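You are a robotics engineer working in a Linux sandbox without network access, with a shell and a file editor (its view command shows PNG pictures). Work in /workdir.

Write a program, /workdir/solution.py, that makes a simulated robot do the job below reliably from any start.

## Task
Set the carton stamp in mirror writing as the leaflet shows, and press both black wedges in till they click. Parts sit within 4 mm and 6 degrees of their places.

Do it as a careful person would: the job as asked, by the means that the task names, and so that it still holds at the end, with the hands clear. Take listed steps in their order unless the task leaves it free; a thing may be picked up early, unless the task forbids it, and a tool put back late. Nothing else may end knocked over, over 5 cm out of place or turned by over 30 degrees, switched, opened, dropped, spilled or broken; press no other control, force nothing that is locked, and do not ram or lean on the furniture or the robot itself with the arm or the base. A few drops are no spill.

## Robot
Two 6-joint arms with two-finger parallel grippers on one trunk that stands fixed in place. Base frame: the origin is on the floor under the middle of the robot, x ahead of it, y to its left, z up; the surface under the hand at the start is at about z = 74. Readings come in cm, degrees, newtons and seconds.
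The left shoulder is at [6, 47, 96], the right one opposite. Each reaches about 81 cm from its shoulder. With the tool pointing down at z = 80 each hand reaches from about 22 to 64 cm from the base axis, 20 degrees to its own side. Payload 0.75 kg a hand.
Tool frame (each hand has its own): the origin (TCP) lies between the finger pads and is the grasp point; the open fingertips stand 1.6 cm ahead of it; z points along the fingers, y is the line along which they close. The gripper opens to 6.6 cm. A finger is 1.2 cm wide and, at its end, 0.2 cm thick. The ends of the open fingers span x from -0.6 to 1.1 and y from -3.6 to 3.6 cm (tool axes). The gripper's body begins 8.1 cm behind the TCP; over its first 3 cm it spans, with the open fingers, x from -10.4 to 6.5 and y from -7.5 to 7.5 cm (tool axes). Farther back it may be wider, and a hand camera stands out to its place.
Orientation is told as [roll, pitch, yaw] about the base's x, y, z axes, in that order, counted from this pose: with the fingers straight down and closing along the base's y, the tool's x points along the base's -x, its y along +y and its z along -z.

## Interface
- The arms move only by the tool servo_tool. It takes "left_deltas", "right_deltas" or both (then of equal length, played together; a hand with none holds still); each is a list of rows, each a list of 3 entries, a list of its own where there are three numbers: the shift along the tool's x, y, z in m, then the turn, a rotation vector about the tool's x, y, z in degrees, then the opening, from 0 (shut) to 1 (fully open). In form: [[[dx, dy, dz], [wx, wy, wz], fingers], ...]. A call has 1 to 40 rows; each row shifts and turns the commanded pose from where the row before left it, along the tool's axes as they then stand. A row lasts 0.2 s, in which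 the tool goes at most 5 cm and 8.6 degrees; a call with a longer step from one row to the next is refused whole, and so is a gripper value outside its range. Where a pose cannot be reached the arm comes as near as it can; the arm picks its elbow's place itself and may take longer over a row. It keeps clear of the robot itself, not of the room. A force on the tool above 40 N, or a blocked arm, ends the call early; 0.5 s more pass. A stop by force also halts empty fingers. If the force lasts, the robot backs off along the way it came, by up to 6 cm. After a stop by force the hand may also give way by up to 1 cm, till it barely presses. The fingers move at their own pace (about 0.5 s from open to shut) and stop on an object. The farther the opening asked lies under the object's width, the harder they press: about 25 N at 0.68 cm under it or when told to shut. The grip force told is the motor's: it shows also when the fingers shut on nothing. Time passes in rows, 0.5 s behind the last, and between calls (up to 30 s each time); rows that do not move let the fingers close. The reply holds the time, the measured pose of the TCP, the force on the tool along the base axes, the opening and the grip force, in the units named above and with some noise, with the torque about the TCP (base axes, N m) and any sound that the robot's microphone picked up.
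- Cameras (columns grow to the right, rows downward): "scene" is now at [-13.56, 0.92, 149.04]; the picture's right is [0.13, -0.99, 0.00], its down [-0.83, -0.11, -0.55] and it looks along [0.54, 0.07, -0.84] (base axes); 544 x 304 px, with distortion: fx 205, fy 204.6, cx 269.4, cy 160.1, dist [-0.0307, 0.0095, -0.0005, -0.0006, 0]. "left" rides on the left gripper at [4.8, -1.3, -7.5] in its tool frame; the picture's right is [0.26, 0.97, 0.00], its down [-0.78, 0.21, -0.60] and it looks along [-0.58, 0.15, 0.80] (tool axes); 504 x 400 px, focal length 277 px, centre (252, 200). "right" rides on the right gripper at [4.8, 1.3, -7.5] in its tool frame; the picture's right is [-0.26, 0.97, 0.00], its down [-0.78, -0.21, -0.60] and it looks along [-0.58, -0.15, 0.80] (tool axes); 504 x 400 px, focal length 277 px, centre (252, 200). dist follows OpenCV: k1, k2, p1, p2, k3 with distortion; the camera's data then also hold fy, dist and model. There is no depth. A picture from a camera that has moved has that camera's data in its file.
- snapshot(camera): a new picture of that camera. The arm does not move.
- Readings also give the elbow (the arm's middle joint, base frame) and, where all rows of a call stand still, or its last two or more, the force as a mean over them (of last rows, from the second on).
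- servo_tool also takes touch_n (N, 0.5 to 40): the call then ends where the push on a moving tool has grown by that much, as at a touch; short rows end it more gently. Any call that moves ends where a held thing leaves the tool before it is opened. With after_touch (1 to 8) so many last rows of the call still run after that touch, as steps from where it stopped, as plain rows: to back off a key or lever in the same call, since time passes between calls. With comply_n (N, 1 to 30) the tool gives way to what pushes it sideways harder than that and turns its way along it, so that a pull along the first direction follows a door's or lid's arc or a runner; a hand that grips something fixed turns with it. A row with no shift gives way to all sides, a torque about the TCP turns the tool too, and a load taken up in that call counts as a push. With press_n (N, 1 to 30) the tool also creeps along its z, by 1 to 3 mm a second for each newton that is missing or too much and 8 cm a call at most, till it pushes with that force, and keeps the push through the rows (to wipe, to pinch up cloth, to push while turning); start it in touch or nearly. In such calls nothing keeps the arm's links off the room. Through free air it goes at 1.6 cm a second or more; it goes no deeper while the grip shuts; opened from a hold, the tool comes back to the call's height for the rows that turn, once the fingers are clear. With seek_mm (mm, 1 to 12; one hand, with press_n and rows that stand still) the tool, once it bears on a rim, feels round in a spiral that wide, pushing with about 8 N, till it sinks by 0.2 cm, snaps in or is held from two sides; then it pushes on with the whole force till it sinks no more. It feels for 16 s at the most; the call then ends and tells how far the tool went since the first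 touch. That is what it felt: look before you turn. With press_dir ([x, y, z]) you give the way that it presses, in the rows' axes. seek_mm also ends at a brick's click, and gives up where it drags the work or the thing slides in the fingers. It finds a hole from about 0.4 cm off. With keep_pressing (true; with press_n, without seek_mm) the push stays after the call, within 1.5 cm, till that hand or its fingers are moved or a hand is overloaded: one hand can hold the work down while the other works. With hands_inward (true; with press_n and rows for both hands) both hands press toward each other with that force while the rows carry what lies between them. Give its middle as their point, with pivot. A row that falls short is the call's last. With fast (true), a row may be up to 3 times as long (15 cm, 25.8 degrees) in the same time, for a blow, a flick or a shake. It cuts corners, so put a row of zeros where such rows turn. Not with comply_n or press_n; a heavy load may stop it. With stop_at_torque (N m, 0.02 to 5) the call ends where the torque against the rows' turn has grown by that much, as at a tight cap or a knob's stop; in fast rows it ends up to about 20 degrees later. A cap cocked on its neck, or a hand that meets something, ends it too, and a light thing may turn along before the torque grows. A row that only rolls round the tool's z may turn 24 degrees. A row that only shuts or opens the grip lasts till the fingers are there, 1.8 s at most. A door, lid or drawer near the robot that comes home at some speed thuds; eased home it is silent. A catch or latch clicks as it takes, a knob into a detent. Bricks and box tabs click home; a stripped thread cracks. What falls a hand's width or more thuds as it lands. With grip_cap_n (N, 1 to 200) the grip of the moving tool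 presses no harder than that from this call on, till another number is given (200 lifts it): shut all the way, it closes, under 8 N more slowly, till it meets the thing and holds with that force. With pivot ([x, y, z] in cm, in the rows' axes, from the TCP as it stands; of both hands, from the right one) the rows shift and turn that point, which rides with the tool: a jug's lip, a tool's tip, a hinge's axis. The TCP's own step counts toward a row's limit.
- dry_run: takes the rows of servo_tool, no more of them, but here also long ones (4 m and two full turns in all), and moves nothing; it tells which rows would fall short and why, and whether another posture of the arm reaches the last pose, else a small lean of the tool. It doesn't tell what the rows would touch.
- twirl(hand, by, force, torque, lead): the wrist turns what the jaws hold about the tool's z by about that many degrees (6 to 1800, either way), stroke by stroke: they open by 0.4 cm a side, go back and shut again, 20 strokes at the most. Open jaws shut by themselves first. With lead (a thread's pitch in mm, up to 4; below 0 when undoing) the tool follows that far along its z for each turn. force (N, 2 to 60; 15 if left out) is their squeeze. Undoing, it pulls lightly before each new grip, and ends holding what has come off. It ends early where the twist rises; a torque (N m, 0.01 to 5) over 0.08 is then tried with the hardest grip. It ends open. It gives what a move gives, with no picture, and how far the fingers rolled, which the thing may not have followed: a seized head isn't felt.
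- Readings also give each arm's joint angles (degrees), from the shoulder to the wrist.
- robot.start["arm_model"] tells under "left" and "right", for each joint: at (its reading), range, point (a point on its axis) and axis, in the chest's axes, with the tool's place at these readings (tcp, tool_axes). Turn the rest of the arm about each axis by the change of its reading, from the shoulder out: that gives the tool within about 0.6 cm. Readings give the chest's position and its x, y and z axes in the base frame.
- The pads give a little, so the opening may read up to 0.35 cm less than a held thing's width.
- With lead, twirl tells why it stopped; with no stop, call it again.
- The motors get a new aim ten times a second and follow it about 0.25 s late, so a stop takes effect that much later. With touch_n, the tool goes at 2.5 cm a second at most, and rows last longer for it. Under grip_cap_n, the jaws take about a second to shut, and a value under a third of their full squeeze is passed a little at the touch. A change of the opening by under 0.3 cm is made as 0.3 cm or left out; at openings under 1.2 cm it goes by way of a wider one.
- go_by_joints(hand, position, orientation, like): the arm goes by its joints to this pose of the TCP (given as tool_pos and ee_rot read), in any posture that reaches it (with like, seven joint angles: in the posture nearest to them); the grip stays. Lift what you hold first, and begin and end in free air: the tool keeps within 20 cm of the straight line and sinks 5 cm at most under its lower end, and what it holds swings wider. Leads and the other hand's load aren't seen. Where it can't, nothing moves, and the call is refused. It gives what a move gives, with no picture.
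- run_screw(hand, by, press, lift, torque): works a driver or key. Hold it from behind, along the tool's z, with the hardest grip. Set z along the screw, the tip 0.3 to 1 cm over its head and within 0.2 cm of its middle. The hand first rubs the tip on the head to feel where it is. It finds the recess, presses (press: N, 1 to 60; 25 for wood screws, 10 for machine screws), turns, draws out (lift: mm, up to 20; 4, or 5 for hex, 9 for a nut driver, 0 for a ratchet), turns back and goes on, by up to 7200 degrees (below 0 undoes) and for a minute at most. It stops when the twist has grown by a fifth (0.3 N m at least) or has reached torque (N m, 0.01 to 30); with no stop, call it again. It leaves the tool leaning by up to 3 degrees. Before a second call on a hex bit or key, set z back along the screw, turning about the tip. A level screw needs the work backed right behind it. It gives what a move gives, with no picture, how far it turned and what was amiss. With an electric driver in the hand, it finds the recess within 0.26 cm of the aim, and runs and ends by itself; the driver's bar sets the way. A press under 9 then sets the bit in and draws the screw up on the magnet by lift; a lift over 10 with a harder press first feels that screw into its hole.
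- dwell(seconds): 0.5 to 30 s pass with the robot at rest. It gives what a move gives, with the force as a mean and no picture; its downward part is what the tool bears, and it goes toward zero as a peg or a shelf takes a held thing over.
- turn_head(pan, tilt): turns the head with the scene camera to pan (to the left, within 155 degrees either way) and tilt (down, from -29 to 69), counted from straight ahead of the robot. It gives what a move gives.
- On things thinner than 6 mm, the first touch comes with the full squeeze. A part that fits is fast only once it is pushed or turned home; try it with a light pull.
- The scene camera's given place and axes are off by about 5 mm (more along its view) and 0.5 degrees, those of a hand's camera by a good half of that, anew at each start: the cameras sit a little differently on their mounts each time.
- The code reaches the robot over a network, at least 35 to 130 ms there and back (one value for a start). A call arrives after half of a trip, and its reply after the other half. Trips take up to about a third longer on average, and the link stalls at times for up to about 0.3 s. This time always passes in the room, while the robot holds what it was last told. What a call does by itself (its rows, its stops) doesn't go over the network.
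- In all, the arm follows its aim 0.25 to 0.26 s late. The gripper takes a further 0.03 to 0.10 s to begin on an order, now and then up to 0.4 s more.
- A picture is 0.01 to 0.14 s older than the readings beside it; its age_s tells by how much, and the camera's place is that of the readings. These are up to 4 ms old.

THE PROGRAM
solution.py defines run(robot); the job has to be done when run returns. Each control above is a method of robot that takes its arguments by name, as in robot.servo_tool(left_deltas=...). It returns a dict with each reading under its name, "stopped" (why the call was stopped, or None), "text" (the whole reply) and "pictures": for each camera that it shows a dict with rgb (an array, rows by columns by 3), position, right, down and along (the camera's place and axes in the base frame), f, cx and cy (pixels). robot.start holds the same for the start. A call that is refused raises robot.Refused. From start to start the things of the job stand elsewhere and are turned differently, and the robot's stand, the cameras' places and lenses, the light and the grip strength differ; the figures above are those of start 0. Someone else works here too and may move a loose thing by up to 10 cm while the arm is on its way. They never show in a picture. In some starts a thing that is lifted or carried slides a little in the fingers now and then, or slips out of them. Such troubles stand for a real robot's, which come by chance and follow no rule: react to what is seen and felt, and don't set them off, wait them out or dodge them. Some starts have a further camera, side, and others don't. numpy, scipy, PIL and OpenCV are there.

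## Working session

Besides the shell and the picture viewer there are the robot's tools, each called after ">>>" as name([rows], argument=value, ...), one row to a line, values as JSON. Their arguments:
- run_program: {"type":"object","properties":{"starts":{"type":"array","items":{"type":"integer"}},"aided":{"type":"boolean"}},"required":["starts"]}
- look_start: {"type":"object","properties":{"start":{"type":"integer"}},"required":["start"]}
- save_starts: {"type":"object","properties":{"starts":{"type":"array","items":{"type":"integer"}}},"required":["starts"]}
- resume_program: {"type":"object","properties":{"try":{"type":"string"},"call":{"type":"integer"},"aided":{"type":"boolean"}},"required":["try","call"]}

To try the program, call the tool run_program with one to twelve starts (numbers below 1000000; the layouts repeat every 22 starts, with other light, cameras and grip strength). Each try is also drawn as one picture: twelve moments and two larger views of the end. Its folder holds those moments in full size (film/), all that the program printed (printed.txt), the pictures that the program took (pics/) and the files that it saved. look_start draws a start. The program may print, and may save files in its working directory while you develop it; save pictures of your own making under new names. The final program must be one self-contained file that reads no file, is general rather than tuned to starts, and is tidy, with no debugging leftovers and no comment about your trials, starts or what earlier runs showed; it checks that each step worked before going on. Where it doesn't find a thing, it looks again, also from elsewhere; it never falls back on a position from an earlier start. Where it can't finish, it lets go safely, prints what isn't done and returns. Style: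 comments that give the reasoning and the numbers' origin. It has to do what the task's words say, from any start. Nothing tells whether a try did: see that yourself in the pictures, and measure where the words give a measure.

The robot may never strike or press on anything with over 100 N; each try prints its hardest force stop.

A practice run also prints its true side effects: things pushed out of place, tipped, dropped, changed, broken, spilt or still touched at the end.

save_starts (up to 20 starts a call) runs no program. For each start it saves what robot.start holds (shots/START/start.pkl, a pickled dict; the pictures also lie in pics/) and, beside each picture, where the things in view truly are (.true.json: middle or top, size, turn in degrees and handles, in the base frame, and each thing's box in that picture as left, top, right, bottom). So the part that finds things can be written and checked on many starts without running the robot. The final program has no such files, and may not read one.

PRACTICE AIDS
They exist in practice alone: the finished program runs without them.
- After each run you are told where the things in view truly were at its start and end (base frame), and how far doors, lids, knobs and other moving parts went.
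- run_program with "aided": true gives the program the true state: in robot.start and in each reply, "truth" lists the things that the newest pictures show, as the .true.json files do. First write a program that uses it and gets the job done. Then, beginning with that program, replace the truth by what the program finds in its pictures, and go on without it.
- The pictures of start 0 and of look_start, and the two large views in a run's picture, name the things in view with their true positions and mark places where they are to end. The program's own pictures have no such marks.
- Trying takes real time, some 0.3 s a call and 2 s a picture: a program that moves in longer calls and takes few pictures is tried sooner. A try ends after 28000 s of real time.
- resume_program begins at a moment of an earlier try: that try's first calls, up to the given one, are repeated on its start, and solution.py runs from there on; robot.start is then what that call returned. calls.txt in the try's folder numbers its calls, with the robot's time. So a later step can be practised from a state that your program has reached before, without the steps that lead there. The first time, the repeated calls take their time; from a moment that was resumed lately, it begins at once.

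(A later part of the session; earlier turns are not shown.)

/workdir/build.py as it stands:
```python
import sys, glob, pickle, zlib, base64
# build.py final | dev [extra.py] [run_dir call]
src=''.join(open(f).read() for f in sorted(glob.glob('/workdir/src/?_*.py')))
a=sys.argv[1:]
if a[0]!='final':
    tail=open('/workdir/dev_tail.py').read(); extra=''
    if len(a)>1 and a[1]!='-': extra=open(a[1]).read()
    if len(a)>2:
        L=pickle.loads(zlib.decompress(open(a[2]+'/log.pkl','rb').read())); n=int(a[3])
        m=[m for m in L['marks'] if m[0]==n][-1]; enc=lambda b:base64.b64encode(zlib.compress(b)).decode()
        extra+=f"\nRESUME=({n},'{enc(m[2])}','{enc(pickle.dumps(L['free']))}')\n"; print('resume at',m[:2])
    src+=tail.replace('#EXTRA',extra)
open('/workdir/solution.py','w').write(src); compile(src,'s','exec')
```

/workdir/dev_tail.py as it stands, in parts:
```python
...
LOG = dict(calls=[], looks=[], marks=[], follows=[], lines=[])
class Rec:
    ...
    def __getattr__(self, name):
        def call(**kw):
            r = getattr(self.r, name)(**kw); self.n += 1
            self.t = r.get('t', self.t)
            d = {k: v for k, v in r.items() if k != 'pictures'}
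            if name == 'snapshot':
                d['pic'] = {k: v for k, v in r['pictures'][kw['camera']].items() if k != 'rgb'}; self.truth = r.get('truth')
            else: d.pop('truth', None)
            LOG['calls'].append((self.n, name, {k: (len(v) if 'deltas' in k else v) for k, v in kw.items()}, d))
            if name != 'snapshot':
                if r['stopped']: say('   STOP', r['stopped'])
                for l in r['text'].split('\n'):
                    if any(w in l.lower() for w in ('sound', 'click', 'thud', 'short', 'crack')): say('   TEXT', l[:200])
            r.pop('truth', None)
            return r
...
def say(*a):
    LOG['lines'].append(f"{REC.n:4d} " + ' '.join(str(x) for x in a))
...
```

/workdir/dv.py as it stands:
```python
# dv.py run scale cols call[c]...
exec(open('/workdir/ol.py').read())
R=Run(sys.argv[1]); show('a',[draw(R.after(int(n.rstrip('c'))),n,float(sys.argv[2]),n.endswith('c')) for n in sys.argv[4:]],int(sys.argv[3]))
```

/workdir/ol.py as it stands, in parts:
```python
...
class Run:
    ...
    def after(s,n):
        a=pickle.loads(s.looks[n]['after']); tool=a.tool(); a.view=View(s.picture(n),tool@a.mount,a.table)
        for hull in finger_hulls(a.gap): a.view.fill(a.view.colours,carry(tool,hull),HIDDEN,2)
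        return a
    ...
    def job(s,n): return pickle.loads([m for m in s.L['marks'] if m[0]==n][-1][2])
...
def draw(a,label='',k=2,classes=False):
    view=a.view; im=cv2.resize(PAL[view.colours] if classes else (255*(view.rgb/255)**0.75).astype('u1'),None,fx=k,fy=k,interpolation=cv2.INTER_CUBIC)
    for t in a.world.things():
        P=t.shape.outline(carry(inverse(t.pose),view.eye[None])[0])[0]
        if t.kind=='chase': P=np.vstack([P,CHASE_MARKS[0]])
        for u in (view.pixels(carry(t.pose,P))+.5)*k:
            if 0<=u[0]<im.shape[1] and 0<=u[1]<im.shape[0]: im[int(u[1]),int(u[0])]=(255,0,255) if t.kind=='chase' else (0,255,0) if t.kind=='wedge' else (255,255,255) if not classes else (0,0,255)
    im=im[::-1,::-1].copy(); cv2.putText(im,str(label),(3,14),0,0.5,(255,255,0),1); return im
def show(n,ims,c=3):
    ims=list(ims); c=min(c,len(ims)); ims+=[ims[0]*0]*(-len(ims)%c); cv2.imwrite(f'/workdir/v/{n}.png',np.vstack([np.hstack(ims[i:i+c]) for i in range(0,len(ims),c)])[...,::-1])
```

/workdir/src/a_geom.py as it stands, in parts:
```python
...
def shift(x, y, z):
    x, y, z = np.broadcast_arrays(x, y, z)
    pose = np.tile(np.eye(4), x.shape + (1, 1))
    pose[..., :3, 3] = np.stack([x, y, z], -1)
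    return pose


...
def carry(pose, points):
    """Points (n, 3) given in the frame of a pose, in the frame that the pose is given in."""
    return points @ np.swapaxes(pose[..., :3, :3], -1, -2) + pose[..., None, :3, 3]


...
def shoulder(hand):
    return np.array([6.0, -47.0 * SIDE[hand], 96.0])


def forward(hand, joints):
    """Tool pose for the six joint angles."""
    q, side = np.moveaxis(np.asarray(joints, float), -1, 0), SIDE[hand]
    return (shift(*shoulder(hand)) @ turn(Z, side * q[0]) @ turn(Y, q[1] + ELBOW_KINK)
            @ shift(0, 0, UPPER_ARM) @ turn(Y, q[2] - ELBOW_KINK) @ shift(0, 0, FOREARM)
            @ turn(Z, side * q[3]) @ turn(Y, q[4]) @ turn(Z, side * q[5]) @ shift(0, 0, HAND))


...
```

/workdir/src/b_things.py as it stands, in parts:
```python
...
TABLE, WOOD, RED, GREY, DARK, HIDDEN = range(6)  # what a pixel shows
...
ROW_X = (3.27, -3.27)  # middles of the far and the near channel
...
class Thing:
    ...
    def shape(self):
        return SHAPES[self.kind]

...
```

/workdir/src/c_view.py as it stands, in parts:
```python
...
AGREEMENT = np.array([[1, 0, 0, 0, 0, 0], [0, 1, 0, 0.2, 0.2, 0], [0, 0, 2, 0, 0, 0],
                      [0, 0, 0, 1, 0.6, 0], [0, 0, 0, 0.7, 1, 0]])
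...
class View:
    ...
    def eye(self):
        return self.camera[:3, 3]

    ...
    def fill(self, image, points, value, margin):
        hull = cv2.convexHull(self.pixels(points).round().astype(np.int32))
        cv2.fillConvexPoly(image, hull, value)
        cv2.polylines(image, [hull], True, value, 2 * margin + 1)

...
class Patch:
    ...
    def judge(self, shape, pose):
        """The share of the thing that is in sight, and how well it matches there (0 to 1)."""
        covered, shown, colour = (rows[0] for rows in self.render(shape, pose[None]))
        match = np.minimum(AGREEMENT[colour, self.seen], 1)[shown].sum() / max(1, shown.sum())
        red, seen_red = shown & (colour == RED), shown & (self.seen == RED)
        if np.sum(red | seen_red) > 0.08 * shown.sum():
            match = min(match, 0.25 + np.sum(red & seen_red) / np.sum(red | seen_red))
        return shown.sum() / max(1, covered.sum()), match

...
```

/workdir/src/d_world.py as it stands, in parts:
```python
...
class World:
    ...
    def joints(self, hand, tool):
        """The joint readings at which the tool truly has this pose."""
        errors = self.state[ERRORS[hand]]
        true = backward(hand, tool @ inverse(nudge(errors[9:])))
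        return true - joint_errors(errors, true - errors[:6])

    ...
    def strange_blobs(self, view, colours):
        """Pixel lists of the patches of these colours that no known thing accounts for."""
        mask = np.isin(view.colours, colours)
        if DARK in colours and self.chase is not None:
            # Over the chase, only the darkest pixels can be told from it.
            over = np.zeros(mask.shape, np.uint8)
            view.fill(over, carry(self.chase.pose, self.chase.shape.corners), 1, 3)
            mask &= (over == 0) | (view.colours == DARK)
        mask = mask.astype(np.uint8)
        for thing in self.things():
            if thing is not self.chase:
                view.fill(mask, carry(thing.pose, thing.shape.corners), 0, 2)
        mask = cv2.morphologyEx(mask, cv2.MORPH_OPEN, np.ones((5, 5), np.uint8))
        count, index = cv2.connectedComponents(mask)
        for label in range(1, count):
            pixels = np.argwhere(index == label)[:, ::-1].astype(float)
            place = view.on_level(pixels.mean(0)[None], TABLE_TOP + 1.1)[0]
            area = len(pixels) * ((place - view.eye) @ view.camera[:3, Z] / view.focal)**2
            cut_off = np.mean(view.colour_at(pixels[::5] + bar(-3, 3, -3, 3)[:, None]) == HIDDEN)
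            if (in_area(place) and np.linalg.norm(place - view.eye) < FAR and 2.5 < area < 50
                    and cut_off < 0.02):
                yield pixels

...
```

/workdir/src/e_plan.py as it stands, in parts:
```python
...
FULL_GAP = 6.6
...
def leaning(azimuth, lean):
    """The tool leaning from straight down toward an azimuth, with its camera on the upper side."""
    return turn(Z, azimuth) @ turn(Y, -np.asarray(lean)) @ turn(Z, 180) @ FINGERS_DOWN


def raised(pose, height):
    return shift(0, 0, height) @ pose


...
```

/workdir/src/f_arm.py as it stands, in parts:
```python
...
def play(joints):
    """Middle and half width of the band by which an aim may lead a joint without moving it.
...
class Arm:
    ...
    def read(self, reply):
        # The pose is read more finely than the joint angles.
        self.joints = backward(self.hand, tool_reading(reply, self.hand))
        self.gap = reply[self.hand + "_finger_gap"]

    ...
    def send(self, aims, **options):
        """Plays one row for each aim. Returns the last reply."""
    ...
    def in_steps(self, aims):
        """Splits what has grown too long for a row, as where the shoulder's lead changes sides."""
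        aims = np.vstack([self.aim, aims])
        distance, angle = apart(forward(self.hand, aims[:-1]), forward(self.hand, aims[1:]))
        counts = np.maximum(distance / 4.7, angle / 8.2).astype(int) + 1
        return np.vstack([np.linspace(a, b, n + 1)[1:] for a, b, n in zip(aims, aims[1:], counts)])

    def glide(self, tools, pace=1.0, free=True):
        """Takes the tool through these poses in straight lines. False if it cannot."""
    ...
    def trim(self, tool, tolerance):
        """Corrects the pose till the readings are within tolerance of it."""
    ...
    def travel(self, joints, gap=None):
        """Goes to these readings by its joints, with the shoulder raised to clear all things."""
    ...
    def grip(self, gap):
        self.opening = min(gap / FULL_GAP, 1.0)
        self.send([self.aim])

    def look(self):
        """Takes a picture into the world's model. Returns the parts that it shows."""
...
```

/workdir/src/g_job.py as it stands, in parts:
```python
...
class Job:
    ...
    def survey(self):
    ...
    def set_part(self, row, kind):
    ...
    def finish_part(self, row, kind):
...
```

View /workdir/v/a.png

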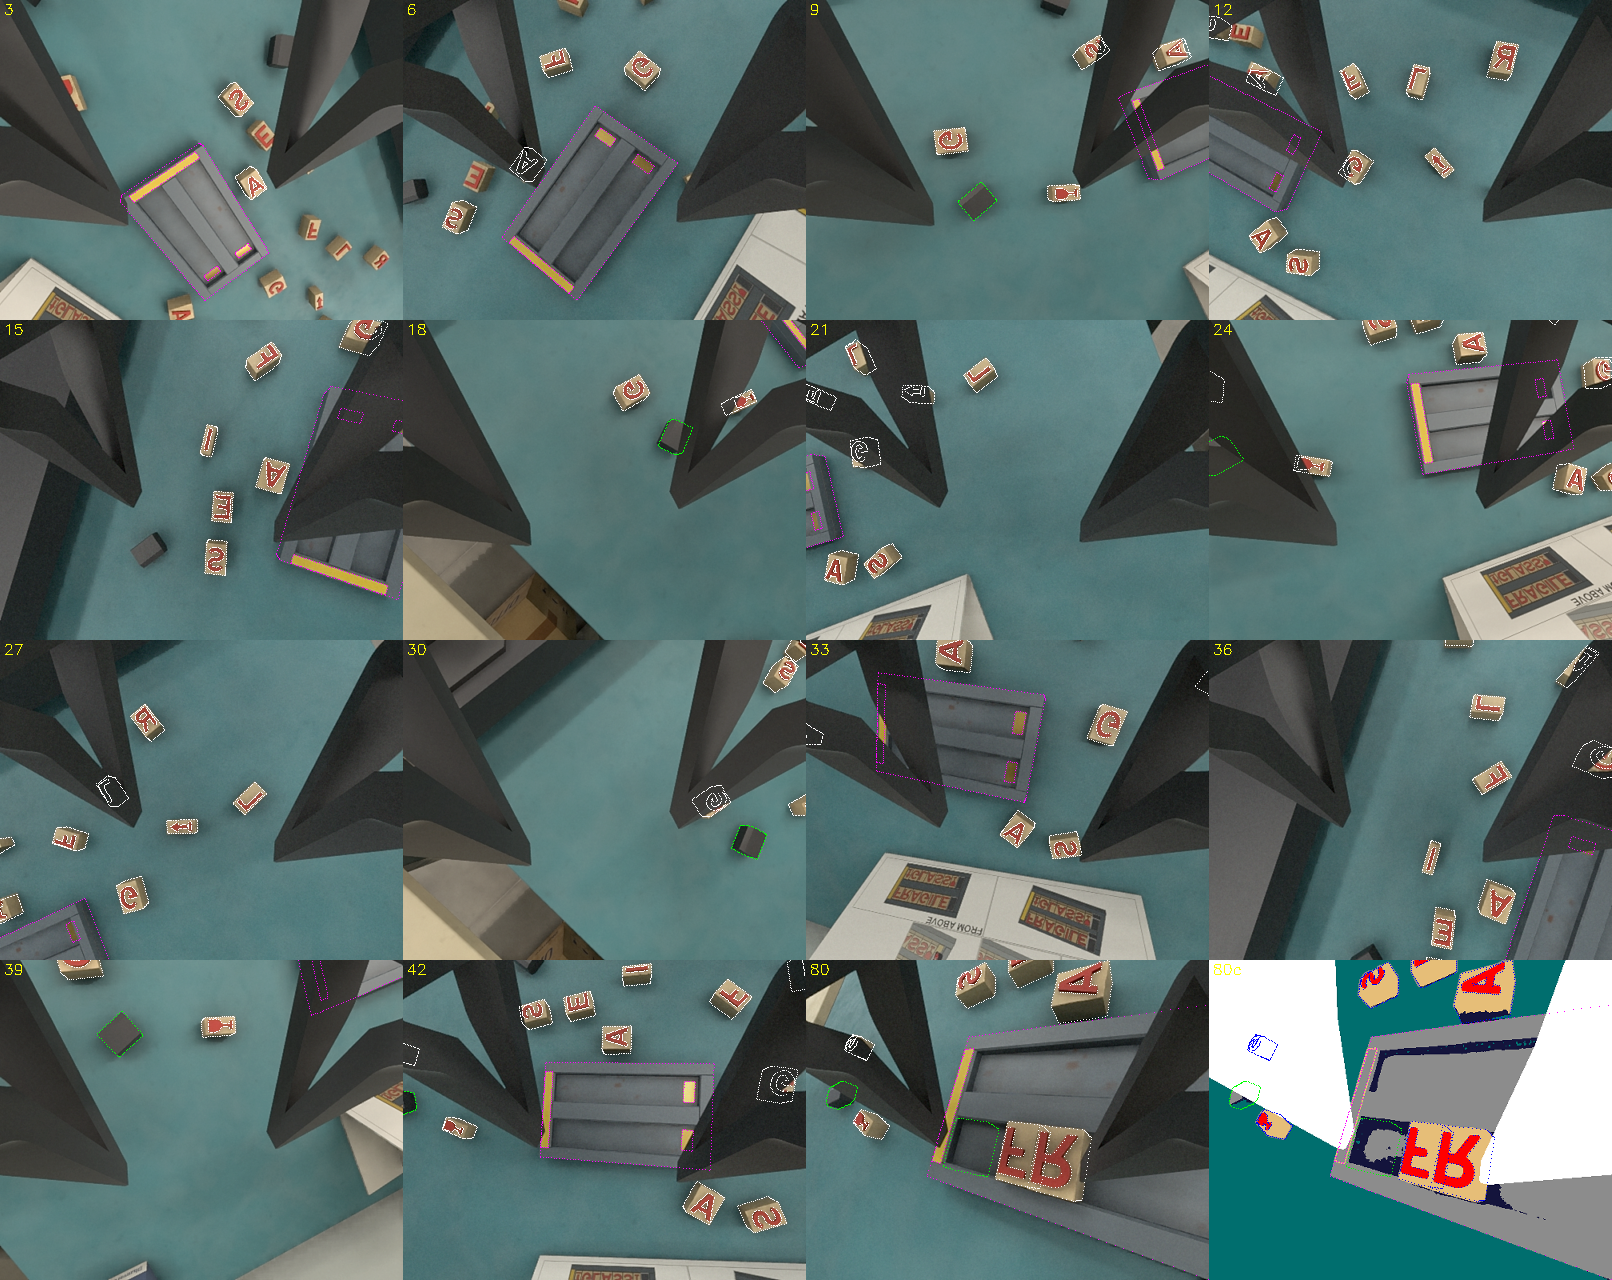

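```bash
cd /workdir; python - <<'EOF'
s=open('/workdir/src/c_view.py').read()
s=s.replace("match = np.minimum(AGREEMENT[colour, self.seen], 1)[shown].sum() / max(1, shown.sum())","match = np.sum(shown & (AGREEMENT[colour, self.seen] > 0.5)) / max(1, shown.sum())")
open('/workdir/src/c_view.py','w').write(s)
s=open('/workdir/src/d_world.py').read()
s=s.replace("""            # Over the chase, only the darkest pixels can be told from it.
            over = np.zeros(mask.shape, np.uint8)
            view.fill(over, carry(self.chase.pose, self.chase.shape.corners), 1, 3)
            mask &= (over == 0) | (view.colours == DARK)
""","""            over = np.zeros(mask.shape, np.uint8)
            view.fill(over, carry(self.chase.pose, self.chase.shape.corners), 1, 3)
            mask &= over == 0
""")
open('/workdir/src/d_world.py','w').write(s)
EOF
cat > x1.py <<'EOF'
def dev_main(job):
    job.survey()
    for kind in list("FRAGILE")+["wedge"]:
        job.set_part(0, kind); job.finish_part(0, kind)
    LOG['marks'].append((REC.n, 'end', pickle.dumps(job)))
EOF
python build.py dev x1.py
```

```text
(no output)
```

>>> run_program(starts=[0], aided=true)

```text
start 0: the program ran to its end; ended at 533 s after 220 calls; force stops 0; side effects: none; picture: runs/010_start0/film.png
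truly, at the start (base frame, cm): letter f block middle [37.9, 18.8, 75.2], turned -40.0 degrees; letter r block middle [27.3, 37.2, 75.2], turned 102.0 degrees; letter a block middle [43.4, 3.6, 75.2], turned -180.0 degrees; letter g block middle [45.2, -33.3, 75.2], turned -13.0 degrees; letter i block middle [33.8, 6.0, 75.2], turned -177.0 degrees; letter l block middle [44.0, 45.7, 75.2], turned 19.0 degrees; letter e block middle [38.3, -2.2, 75.2], turned 12.0 degrees; arrow block middle [43.5, 35.6, 75.2], turned 158.0 degrees; letter g block middle [49.4, 24.7, 75.2], turned -98.0 degrees; letter l block middle [34.3, 27.8, 75.2], turned -81.0 degrees; letter a block middle [65.4, 16.3, 75.2], turned 65.0 degrees; letter s block middle [66.2, 23.4, 75.2], turned 23.0 degrees; letter s block middle [39.4, -9.2, 75.2], turned -167.0 degrees; goblet block middle [57.5, -20.9, 75.2], turned 162.0 degrees; locking wedge middle [54.0, -32.8, 75.1], turned -161.0 degrees; locking wedge middle [30.0, -11.4, 75.1], turned -36.0 degrees
truly, at the end (base frame, cm): letter f block middle [57.3, -3.8, 76.6], turned -90.0 degrees; letter r block middle [57.3, -1.2, 76.6], turned -90.0 degrees; letter a block middle [57.3, 1.8, 76.6], turned -90.0 degrees; letter g block middle [45.2, -33.3, 75.2], turned -13.0 degrees; letter i block middle [57.3, 7.1, 76.6], turned -90.0 degrees; letter l block middle [57.3, 8.9, 76.6], turned -90.0 degrees; letter e block middle [57.3, 11.3, 76.6], turned -90.0 degrees; arrow block middle [43.5, 35.6, 75.2], turned 158.0 degrees; letter g block middle [57.3, 4.9, 76.6], turned -90.0 degrees; letter l block middle [34.3, 27.8, 75.2], turned -81.0 degrees; letter a block middle [65.4, 16.3, 75.2], turned 65.0 degrees; letter s block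 middle [66.2, 23.4, 75.2], turned 23.0 degrees; letter s block middle [39.4, -9.2, 75.2], turned -167.0 degrees; goblet block middle [57.5, -20.9, 75.2], turned 162.0 degrees; locking wedge middle [54.0, -32.8, 75.1], turned -161.0 degrees; locking wedge middle [57.3, 13.9, 77.1], turned -91.0 degrees
calls 220 looks 55 t 532.8 cpu 32
```

```bash
cd /workdir; cat runs/010_start0/log.txt | cut -c1-170
```

```text
   0 SURVEY
   3   look r A S | S[-0.5  0.9  0. ] 0.6s
   6   look l S G F | chase[-0.2  0.4  0. ] 0.3s
   9   look r go G we | chase[-0.2  0.3  0. ] 0.4s
  12   look l G F S A ar L R | 0.7s
  15   look l A S F E I we | chase[-0.2  0.2  0. ] 0.5s
  18   look r G we | 0.1s
  21   look l S A L | 0.7s
  21 SET_PART 0 F
  21 PICK F [37.7 18.9 75.2] left w2.4 cost 0.2 q[ 56.  39.  98. -34.  57. -50.] goal None
  24   look l F I | chase[-0.1  0.1  0. ] 0.2s
  25    trim 0 True [ 0.05 -0.04  0.07]
  26    grip 0 -> 2.3
  27 LOAD 0
  29   look l F | chase[-0.1  0.1  0. ] F*[-0.   0.1 -0. ] 0.1s
  31   look l F | chase[-0.1  0.1  0. ] F*[-0.1  0.1  0. ] 0.1s
  33    trim 2 True [ 0.04 -0.07 -0.03]
  35   look l F | chase[-0.1  0.1  0. ] F*[-0.   0.1 -0.1] 0.1s
  36    grip 3.1 -> 3.09
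  36 PUSH 0 1.3
  41   look l F A S go E | chase[-0.1  0.1  0. ] 0.3s
  41 SET_PART 0 R
  41 PICK R [27.2 37.6 75.2] left w2.8 cost 0.2 q[ 12.  27. 125.  16.  57.  14.] goal None
  44   look l R | chase[-0.1  0.1  0. ] 0.2s
  46    trim 1 True [ 0.06 -0.04  0.03]
  47    grip 0 -> 2.7
  48 LOAD 0
  51   look l R F | chase[-0.1  0.1  0. ] R*[-0.1  0.1 -0. ] 0.1s
  53   look l R F | chase[-0.1  0.1  0. ] R*[-0.1  0.  -0.1] 0.1s
  55    trim 2 True [0.02 0.01 0.07]
  57   look l R F | chase[-0.1  0.1  0. ] R*[-0.1  0.1 -0.1] 0.1s
  58    grip 3.5 -> 3.5
  58 PUSH 0 1.3
  63   look l F R A S go E | chase[-0.1  0.1  0. ] 0.2s
  63 SET_PART 0 A
  63 PICK A [43.3  3.7 75.2] left w3.2 cost 1.5 q[ 43.  48.  75.  22.  44. 121.] goal None
  66   look l A E | chase[-0.1  0.1  0. ] 0.2s
  67    trim 0 True [ 0.04 -0.01  0.07]
  68    grip 0 -> 3.09
  69 LOAD 0
  72   look l A F R | chase[-0.1  0.1  0. ] A*[-0.1  0.1 -0. ] 0.1s
  74   look l A F R | chase[-0.1  0.1  0. ] A*[-0.2  0.1 -0. ] 0.1s
  77    trim 3 True [-0.01  0.06  0.05]
  79   look l A F R | chase[-0.1  0.1  0. ] A*[-0.1  0.1  0. ] 0.1s
  80    grip 3.89 -> 3.89
  80 PUSH 0 1.3
  85   look l F R A S go E | chase[-0.2  0.1  0. ] 0.2s
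  85 SET_PART 0 G
  85 PICK G [49.3 24.9 75.2] left w3.0 cost 0.8 q[ 32.  32. 113. -60.  14. -96.] goal None
  87   look l G | chase[-0.2  0.1  0. ] 0.2s
  88    trim 0 True [-0.09 -0.05  0.01]
  89    grip 0 -> 2.9
  90 LOAD 0
  92   look l G F R A | chase[-0.2  0.1  0. ] G*[-0.1  0.1 -0.1] 0.2s
  94   look l G R A | chase[-0.2  0.1  0. ] G*[-0.2  0.1 -0.1] 0.1s
  96    trim 2 True [-0.02  0.02 -0.05]
  98   look l G R A | chase[-0.2  0.1  0. ] G*[-0.1  0.1 -0.1] 0.2s
  99    grip 3.7 -> 3.7
  99 PUSH 0 1.3
 104   look l R A G S go E | chase[-0.2  0.1  0. ] 0.2s
 104 SET_PART 0 I
 104 PICK I [33.6  6.  75.2] left w1.4 cost 0.3 q[ 47.  34. 108.  57.  22.  92.] goal None
 107   look l I | chase[-0.2  0.1  0. ] 0.2s
 109    trim 1 True [ 0.07 -0.06  0.08]
 110    grip 0 -> 1.29
 111 LOAD 0
 114   look l I R A G | chase[-0.2  0.1  0. ] I*[-0.1  0.1 -0.1] 0.2s
 116   look l I A G | chase[-0.2  0.1  0. ] I*[-0.2  0.  -0.1] 0.2s
 118    trim 2 True [-0.02  0.02  0.04]
 120   look l I G | chase[-0.2  0.1  0. ] I*[-0.1  0.  -0.1] 0.1s
 121    grip 2.09 -> 2.09
 121 PUSH 0 2.7
 126   look l R A G I S go E | chase[-0.2  0.1  0. ] 0.2s
 126 SET_PART 0 L
 126 PICK L [44.  45.9 75.3] left w2.2 cost 0.2 q[ 15.  38.  99. -26.  63. -38.] goal None
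 128   look l ar L | chase[-0.2  0.1  0. ] 0.4s
 129    trim 0 True [0.04 0.01 0.03]
 130    grip 0 -> 2.16
 131 LOAD 0
 133   look l L R A G I | chase[-0.2  0.1  0. ] L*[-0.1  0.  -0.1] 0.2s
 135   look l L A G I | chase[-0.2  0.1  0. ] L*[-0.1  0.1 -0.1] 0.2s
 137    trim 2 True [-0.05  0.09  0.03]
 139   look l L A G I | chase[-0.2  0.1  0. ] L*[-0.1  0.1 -0.1] 0.2s
 140    grip 2.94 -> 2.94
 140 PUSH 0 4.9
 145   look l A G I L S go E | chase[-0.2  0.1  0. ] 0.2s
 145 SET_PART 0 E
 145 PICK E [37.9 -2.3 75.2] right w2.6 cost 1.3 q[44. 45. 88. 49. 38. 82.] goal [36.  10.  75.2]
 148   look r S E | chase[-0.2  0.1  0. ] 0.3s
 149    trim 0 True [ 0.06 -0.01 -0.06]
 150    grip 0 -> 2.49
 151 SET_DOWN
 153   look r E | chase[-0.2  0.1  0. ] E*[-0.3  0.1 -0. ] 0.1s
 155    grip 4.09 -> 4.09
 156 PICK E [36.  10.  75.2] left w2.6 cost 0.2 q[ 58.  61.  51. -14.  94. -29.] goal None
 159   look l E | chase[-0.2  0.1  0. ] 0.1s
 160    trim 0 True [ 0.01 -0.1  -0.01]
 161    grip 0 -> 2.51
 162 LOAD 0
 164   look l E A G L | chase[-0.2  0.1  0. ] E*[-0.1  0.2 -0.1] 0.2s
 166   look l E A G L | chase[-0.2  0.1  0. ] E*[-0.1  0.2 -0.1] 0.2s
 169    trim 3 True [0.05 0.02 0.08]
 171   look l E G L | chase[-0.2  0.1  0. ] E*[-0.1  0.2 -0.1] 0.2s
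 172    grip 3.31 -> 3.3
 172 PUSH 0 7.5
 177   look l G I L E S go | chase[-0.2  0.1  0. ] 0.2s
 177 SET_PART 0 wedge
 177 INSPECT wedge [ 29.6 -11.3  75.1] sure 0.6
 179   look l S we | chase[-0.2  0.1  0. ] 0.2s
 179 INSPECT wedge [ 29.7 -11.3  75.1] sure 0.9
 182   look r S we | 0.2s
 182 PICK wedge [ 29.6 -11.4  75.1] right w4.0 cost 3.5 q[41. 41. 98. 39. 57. 48.] goal [36.  10.  75.1]
 184   look r we | chase[-0.2  0.1  0. ] 0.1s
 185    trim 0 True [-0.07  0.06 -0.01]
 186    grip 0 -> 3.91
 187 SET_DOWN
 189   look r we | chase[-0.2  0.1  0. ] wedge*[-0.3  0.1 -0.2] 0.1s
 191    grip 5.51 -> 5.5
 192 PICK wedge [36.  10.  75.1] left w4.0 cost 2.3 q[ 35.  39. 106.  67.  41.  57.] goal [36.  10.  75.6]
 195   look l we | chase[-0.2  0.2  0. ] 0.2s
 196    trim 0 True [ 0.06 -0.    0.08]
 197    grip 0 -> 3.91
 198 SET_DOWN
 200   look l we go | chase[-0.2  0.1  0. ] wedge*[-0.3  0.2  0.6] 0.1s
 202    grip 5.51 -> 5.5
 203 PICK wedge [36.  10.  75.6] left w2.2 cost 0.2 q[44. 60. 51. 15. 95. 28.] goal None
 205   look l we | chase[-0.2  0.1  0. ] 0.1s
 206    trim 0 True [ 0.02  0.05 -0.07]
 207    grip 0 -> 2.06
 208 LOAD 0
 210   look l we A G I L A | chase[-0.2  0.1  0. ] wedge*[-0.3 -0.2  0.6] 0.2s
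 212   look l we A G A | chase[-0.2  0.2  0. ] wedge*[-0.5 -0.2 -0.7] 0.2s
 215    trim 3 True [-0.04 -0.07  0.02]
 217   look l we G | chase[-0.2  0.2  0. ] wedge*[-0.4 -0.3 -0.9] 0.2s
 218    grip 2.84 -> 2.86
 220   look l R A G E we | chase[-0.2  0.1  0. ] 0.2s
```

```bash
cd /workdir; python dv.py 010 1.05 3 179 182 195 200 205 210 212 217 220
```

```text
(no output)
```

View /workdir/v/a.png

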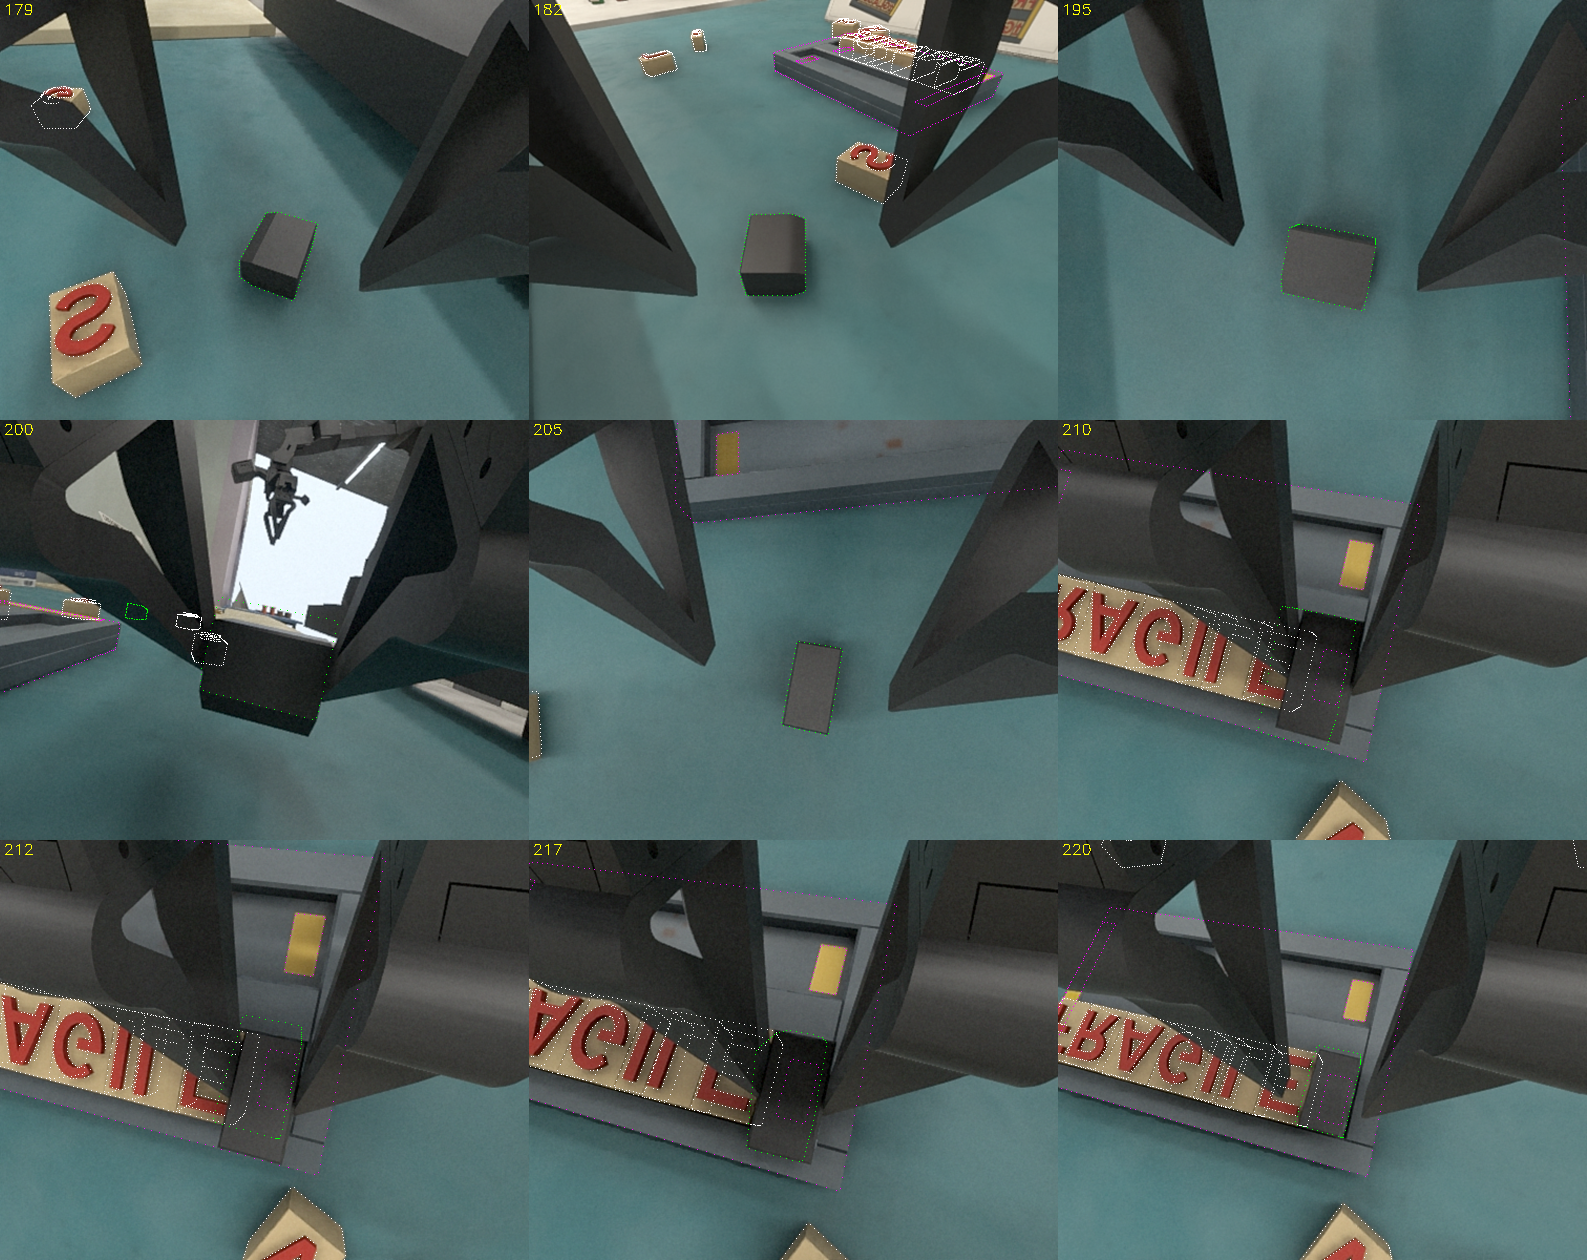

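```bash
cd /workdir; cat > t4.py <<'EOF'
exec(open('/workdir/ol.py').read())
R=Run('010'); ims=[]
for n in (210,217,220):
    a=R.after(n); v=a.view; f=v.features
    g=lambda x,lo,hi: cv2.applyColorMap(np.clip((x-lo)/(hi-lo)*255,0,255).astype('u1')[::-1,::-1],cv2.COLORMAP_TURBO)[...,::-1]
    b=cv2.GaussianBlur(f['warm']+2*f['yellow'],(0,0),1.2)
    ims+=[g(b,0,0.8),g(-f['dark']/0.4,2.5,5),draw(a,n,1,True)]
    if n==210: print(a.table)
show('a',ims,3)
EOF
python t4.py
```

```text
[-0.4261687397956848, -0.008769616484642029, 82.57075500488281]
```

View /workdir/v/a.png

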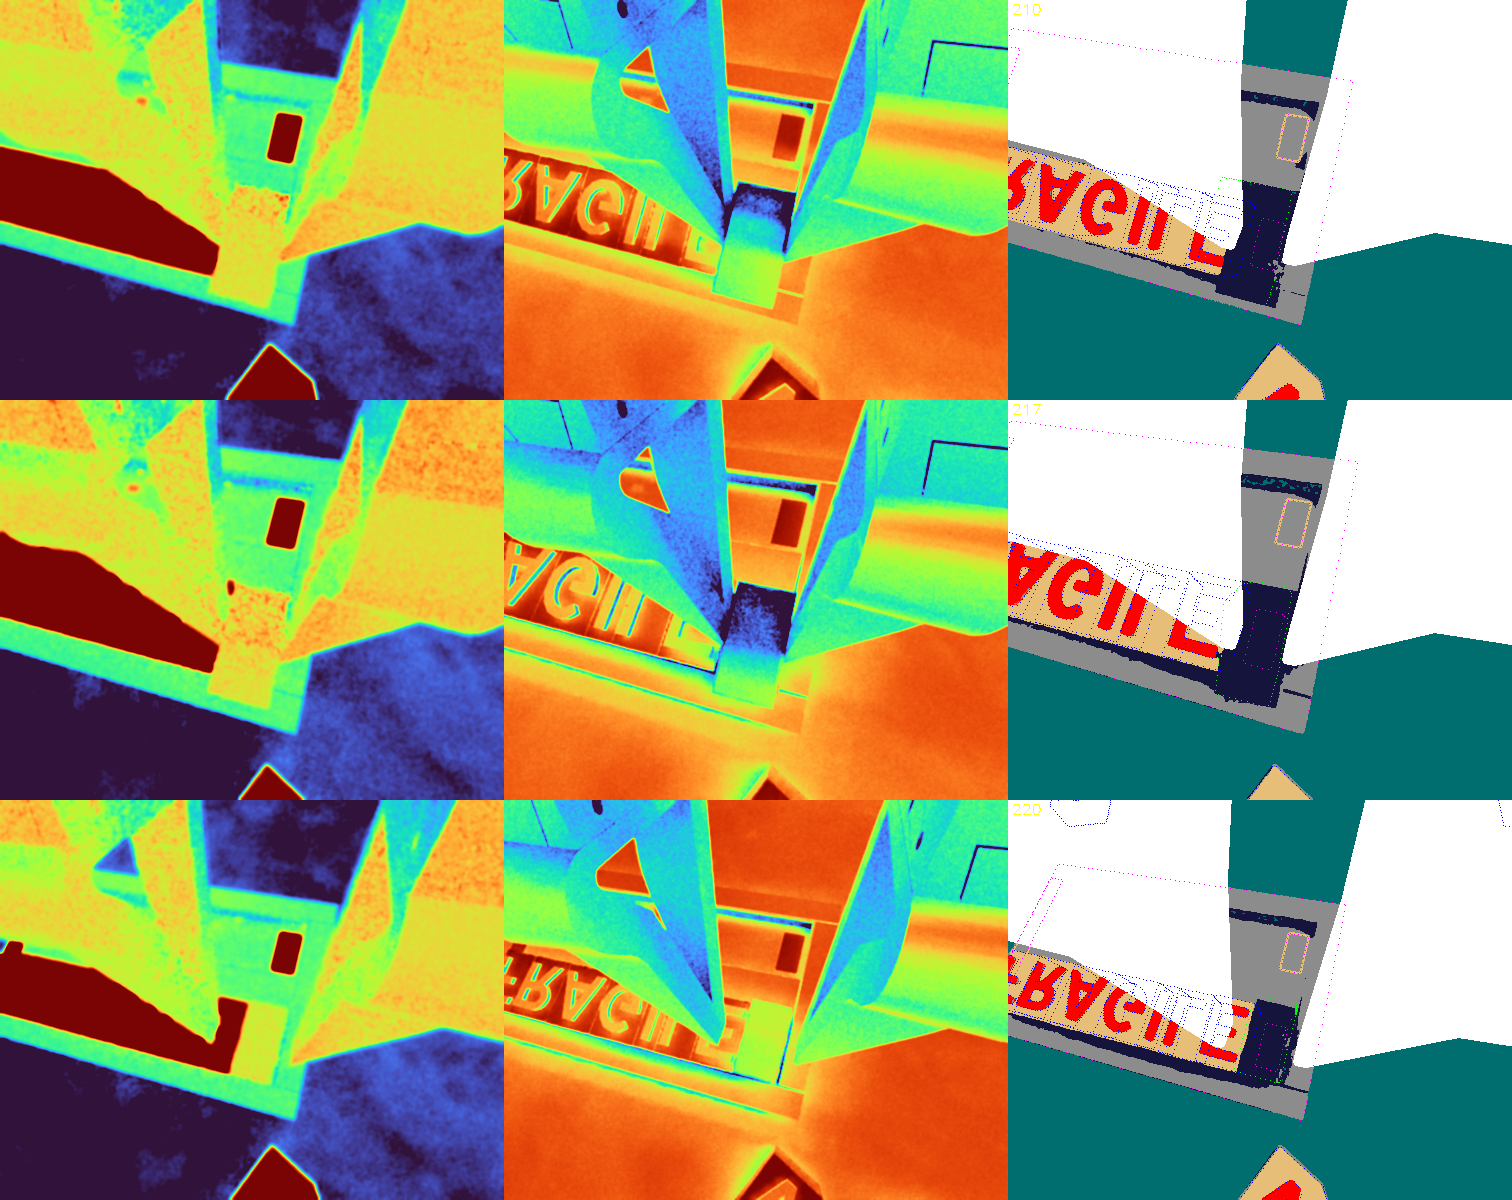

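```bash
cd /workdir; cat > t4.py <<'EOF'
exec(open('/workdir/ol.py').read())
R=Run('010')
for t in R.looks[220]['truth']: 
    if t['centre'][2]>76 or 'chase' in t['name']: print(t)
a=R.after(220); print(a.world.state[:15],a.world.state[15:30],a.world.state[30:]); print([ (m[:3,3]-a.told_mount[:3,3]).round(2) for m in a.mounts])
# robot time by kind
c=R.L['calls']; t=0; 
print([ (n,k.get('left_deltas',k.get('right_deltas')),d.get('t')) for n,nm,k,d in c[20:62] if nm!='snapshot'])
print(c[-2][3]['text'])
EOF
python t4.py
sed -i "s/            else: d.pop('truth', None)/            else: self.truth = d.pop('truth', self.truth)/" dev_tail.py
cat > x2.py <<'EOF'
KP=np.array([43,265,227,10,37,10.])
def dev_main(job):
    world=job.world; arm=job.arms['left']; arm.read(REC.start) if 'left_tool_pos' in REC.start else None
    top=carry(world.chase.pose,np.array([[ROW_X[0],8.85,3.5]]))[0]
    az=np.degrees(np.arctan2(*(top-shoulder('left'))[1::-1]))
    tool=shift(*top)@leaning(az,30)@shift(0.13,0,-1.6)
    arm.travel(world.joints('left',raised(tool,2.5)),FULL_GAP); arm.look(); arm.grip(0)
    arm.glide([raised(tool,1),raised(tool,0)]); arm.trim(tool,0.15)
    q=arm.joints.copy(); tip=np.array([[-0.13,0,1.6]])
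    J=np.array([(carry(forward('left',q+d),tip)-carry(forward('left',q),tip))[0] for d in 0.01*np.eye(6)])/100/np.radians(0.01)
    dq=np.degrees(J@[0,0,-1]/KP); say('dq per N',dq*10,q)
    m,h=play(q)
    for F in list(range(0,44,4))+[20,0]:
        aim=q+m+h*np.clip(dq*20,-1,1)+F*dq
        r=arm.send(arm.in_steps([aim,aim,aim]))
        w=[t for t in REC.truth if 'wedge' in t['name'] and t['centre'][2]>76]
        say(F,'f',r['left_wrist_force'],r['left_ft_torque'],'tip',carry(arm.tool(),tip)[0]-top,'aim-q',aim-arm.joints,[(t['centre'],t['tilt']) for t in w])
        if r['stopped']: break
    arm.glide([raised(tool,3)]); arm.grip(6.6); arm.look()
    say([t for t in REC.truth if t['centre'][2]>76 or 'chase' in t['name']][-3:])
EOF
python build.py dev x2.py runs/010_start0 220
```

```text
{'name': 'letter f block', 'centre': [57.3, -3.8, 76.6], 'size': [2.4, 4.0, 2.5], 'yaw': -90.0, 'tilt': 0, 'foot_top_z': [75.4, 77.9]}
{'name': 'letter r block', 'centre': [57.3, -1.2, 76.6], 'size': [2.8, 4.0, 2.5], 'yaw': -90.0, 'tilt': 0, 'foot_top_z': [75.4, 77.9]}
{'name': 'letter a block', 'centre': [57.3, 1.8, 76.6], 'size': [3.2, 4.0, 2.5], 'yaw': -90.0, 'tilt': 0, 'foot_top_z': [75.4, 77.9]}
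{'name': 'letter i block', 'centre': [57.3, 7.1, 76.6], 'size': [1.4, 4.0, 2.5], 'yaw': -90.0, 'tilt': 0, 'foot_top_z': [75.4, 77.9]}
{'name': 'letter l block', 'centre': [57.3, 8.9, 76.6], 'size': [2.2, 4.0, 2.5], 'yaw': -90.0, 'tilt': 0, 'foot_top_z': [75.4, 77.9]}
{'name': 'letter e block', 'centre': [57.3, 11.3, 76.6], 'size': [2.6, 4.0, 2.5], 'yaw': -90.0, 'tilt': 0, 'foot_top_z': [75.4, 77.9]}
{'name': 'letter g block', 'centre': [57.3, 4.9, 76.6], 'size': [3.0, 4.0, 2.5], 'yaw': -90.0, 'tilt': 0, 'foot_top_z': [75.4, 77.9]}
{'name': 'locking wedge', 'centre': [57.3, 13.9, 77.1], 'size': [2.2, 4.0, 3.2], 'yaw': -91.0, 'tilt': 0, 'foot_top_z': [75.5, 78.7]}
{'name': 'stamp chase', 'centre': [54.0, 5.0, 75.2], 'size': [23.2, 13.8, 2.4], 'yaw': -90.0, 'tilt': 0, 'foot_top_z': [74.0, 76.4]}
[ 0.36 -0.21  0.38 -1.    0.48 -0.55  0.38 -0.45 -0.02  0.02 -0.08  0.08 -0.41 -0.3  -0.03] [-0.72 -0.41 -0.09  2.16  1.33  0.9   0.51  0.14  0.03 -0.03 -0.05  0.02  0.09 -0.06  0.01] [53.82  5.15  0.06]
[array([ 0.31,  0.05, -0.26]), array([ 0.31,  0.05, -0.26]), array([ 0.31,  0.05, -0.26]), array([ 0.3 ,  0.05, -0.26]), array([ 0.31,  0.05, -0.27])]
[(22, 40, 102.3), (23, 18, 106.5), (25, 9, 109.2), (26, 1, 110.1), (27, 7, 112.2), (28, 16, 116.0), (30, 6, 118.2), (32, 4, 119.7), (33, 4, 121.1), (34, 8, 123.3), (36, 1, 124.4), (37, 6, 126.2), (38, 10, 128.8), (39, 14, 132.2), (40, 6, 133.9), (42, 40, 142.9), (43, 4, 144.3), (45, 9, 146.9), (46, 4, 148.3), (47, 1, 149.8), (48, 7, 151.8), (49, 40, 160.3), (50, 5, 161.9), (52, 6, 163.9), (54, 4, 165.5), (55, 4, 166.8), (56, 8, 169.0), (58, 1, 170.2), (59, 6, 171.9), (60, 9, 174.4), (61, 14, 177.8), (62, 6, 179.6)]
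t: 532.8
left_tool_pos: [57.01, 14.35, 83.98]
left_ee_rot: [2.9, 21.2, -177.2]
left_wrist_force: [9.2, -6.2, 0.0]
left_ft_torque: [0.13, 0.29, 0.03]
left_finger_gap: 2.86
left_gripper_force: 0.0
left_joint angles: [36.2, 46.4, 0.0, 62.6, -13.6, 53.2, -135.1]
left_elbow: [26.9, 31.7, 112.4]
right_tool_pos: [32.18, -44.77, 96.14]
right_ee_rot: [0.0, 0.3, 5.0]
right_wrist_force: [-0.5, 0.1, -0.3]
right_ft_torque: [0.0, 0.04, 0.0]
right_finger_gap: 5.5
right_gripper_force: 0.1
right_joint angles: [4.9, -14.5, 0.0, 124.8, 0.0, 70.1, -0.1]
right_elbow: [4.22, -47.2, 126.49]
left joints allow a turn about the tool's z of: [40.0, -310.0]
chest position: [-0.01, -0.01, 96.01]
chest axes: [[1.0, 0.0, 0.0], [0.0, 1.0, 0.0], [0.0, 0.0, 1.0]]
head pan, tilt: [7.3, 56.9]
resume at (220, 'end')
```

>>> resume_program(try="010_start0", call=220, aided=true)

```text
start 0: the program ran to its end; ended at 552 s after 17 calls; force stops 1, the hardest at 40 N; side effects: none; picture: runs/011_start0/film.png
truly, at the start (base frame, cm): letter f block middle [37.9, 18.8, 75.2], turned -40.0 degrees; letter r block middle [27.3, 37.2, 75.2], turned 102.0 degrees; letter a block middle [43.4, 3.6, 75.2], turned -180.0 degrees; letter g block middle [45.2, -33.3, 75.2], turned -13.0 degrees; letter i block middle [33.8, 6.0, 75.2], turned -177.0 degrees; letter l block middle [44.0, 45.7, 75.2], turned 19.0 degrees; letter e block middle [38.3, -2.2, 75.2], turned 12.0 degrees; arrow block middle [43.5, 35.6, 75.2], turned 158.0 degrees; letter g block middle [49.4, 24.7, 75.2], turned -98.0 degrees; letter l block middle [34.3, 27.8, 75.2], turned -81.0 degrees; letter a block middle [65.4, 16.3, 75.2], turned 65.0 degrees; letter s block middle [66.2, 23.4, 75.2],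 turned 23.0 degrees; letter s block middle [39.4, -9.2, 75.2], turned -167.0 degrees; goblet block middle [57.5, -20.9, 75.2], turned 162.0 degrees; locking wedge middle [54.0, -32.8, 75.1], turned -161.0 degrees; locking wedge middle [30.0, -11.4, 75.1], turned -36.0 degrees
truly, at the end (base frame, cm): letter f block middle [57.3, -3.8, 76.6], turned -90.0 degrees; letter r block middle [57.3, -1.2, 76.6], turned -90.0 degrees; letter a block middle [57.3, 1.8, 76.6], turned -90.0 degrees; letter g block middle [45.2, -33.3, 75.2], turned -13.0 degrees; letter i block middle [57.3, 7.1, 76.6], turned -90.0 degrees; letter l block middle [57.3, 8.9, 76.6], turned -90.0 degrees; letter e block middle [57.3, 11.3, 76.6], turned -90.0 degrees; arrow block middle [43.5, 35.6, 75.2], turned 158.0 degrees; letter g block middle [57.3, 4.9, 76.6], turned -90.0 degrees; letter l block middle [34.3, 27.8, 75.2], turned -81.0 degrees; letter a block middle [65.4, 16.3, 75.2], turned 65.0 degrees; letter s block middle [66.2, 23.4, 75.2], turned 23.0 degrees; letter s block middle [39.4, -9.2, 75.2], turned -167.0 degrees; goblet block middle [57.5, -20.9, 75.2], turned 162.0 degrees; locking wedge middle [54.0, -32.8, 75.1], turned -161.0 degrees; locking wedge middle [57.3, 13.9, 77.1], turned -90.0 degrees
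calls 237 looks 2 t 552.4 cpu 0
```

```bash
cd /workdir; cat runs/011*/log.txt | cut -c1-400
```

```text
 222   look l A G I L E we S A | 0.2s
 223    grip 0 -> 0.0
 223    GLIDE FAILED [  32.59   42.98   79.94    0.56   26.1  -178.93]
 224    TEXT left hand out of reach, approached as far as the arm can: row 1 (row 1: joint 6 at its end (1 is at the shoulder); short by 3.1 cm and 2.0 degrees)
 227    TEXT left hand out of reach, approached as far as the arm can: row 1 (row 1: joint 6 at its end (1 is at the shoulder); short by 1.7 cm and 2.0 degrees)
 227    trim 4 False [-0.16 -0.18  0.16]
 227 dq per N [ 0.    1.32  0.91  0.19  1.69 -0.  ] [  33.26   42.8    79.88   -2.39   26.55 -175.23]
 228 0 f [3.1, -1.6, 4.6] [0.02, 0.08, 0.01] tip [-0.32 -0.07 -0.03] aim-q [-0.24 -0.32 -0.12  1.43  0.16 -1.61] [([57.3, 13.9, 77.1], 0)]
 229 4 f [6.3, -3.9, 8.8] [0.05, -0.06, -0.02] tip [-0.47 -0.1  -0.12] aim-q [-0.32  0.18  0.2   1.3   0.61 -1.49] [([57.2, 13.9, 77.1], 3)]
 230 8 f [0.5, -1.7, 9.8] [-0.23, -0.5, -0.06] tip [-0.53 -0.   -0.1 ] aim-q [-0.26  0.8   0.54  1.24  0.92 -1.31] [([57.2, 13.9, 77.1], 5)]
 231 12 f [7.7, -6.1, 13.0] [-0.25, -0.52, -0.04] tip [-0.64  0.07 -0.11] aim-q [-0.28  1.4   0.93  1.34  1.1  -1.26] [([57.2, 13.9, 77.2], 5)]
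 232 16 f [11.3, -7.4, 16.7] [-0.25, -0.6, -0.05] tip [-0.69  0.11 -0.12] aim-q [-0.25  1.96  1.29  1.22  1.56 -1.33] [([57.2, 14.0, 77.2], 5)]
 233 20 f [21.2, -13.4, 19.7] [-0.23, -0.33, -0.01] tip [-0.71  0.11 -0.13] aim-q [-0.26  2.5   1.6   1.32  2.28 -1.35] [([57.2, 14.0, 77.2], 5)]
 234 24 f [19.1, -12.8, 24.1] [-0.4, -0.65, -0.05] tip [-0.88  0.21 -0.14] aim-q [-0.32  3.13  1.98  1.61  2.23 -1.86] [([57.2, 14.0, 77.2], 5)]
 235    STOP stopped in row 3 (left hand): the force on the tool passed its limit at 40 N (the readings are from after the stop); the commanded pose is now the measured one
 235 28 f [-6.5, 3.9, 0.2] [-0.02, -0.14, -0.03] tip [-1.05  0.3  -0.09] aim-q [-0.3   3.88  2.17  1.37  2.47 -1.38] [([57.3, 13.9, 77.1], 2)]
 235    GLIDE FAILED [  32.59   39.85   79.36    0.61   29.83 -178.98]
 236    grip 6.6 -> 6.59
 237   look l G I L E we | 0.2s
 237 [{'name': 'letter e block', 'centre': [57.3, 11.3, 76.6], 'size': [2.6, 4.0, 2.5], 'yaw': -90.0, 'tilt': 0, 'foot_top_z': [75.4, 77.9]}, {'name': 'letter g block', 'centre': [57.3, 4.9, 76.6], 'size': [3.0, 4.0, 2.5], 'yaw': -90.0, 'tilt': 0, 'foot_top_z': [75.4, 77.9]}, {'name': 'locking wedge', 'centre': [57.3, 13.9, 77.1], 'size': [2.2, 4.0, 3.2], 'yaw': -90.0, 'tilt': 0, 'foot_top_z': [75
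```

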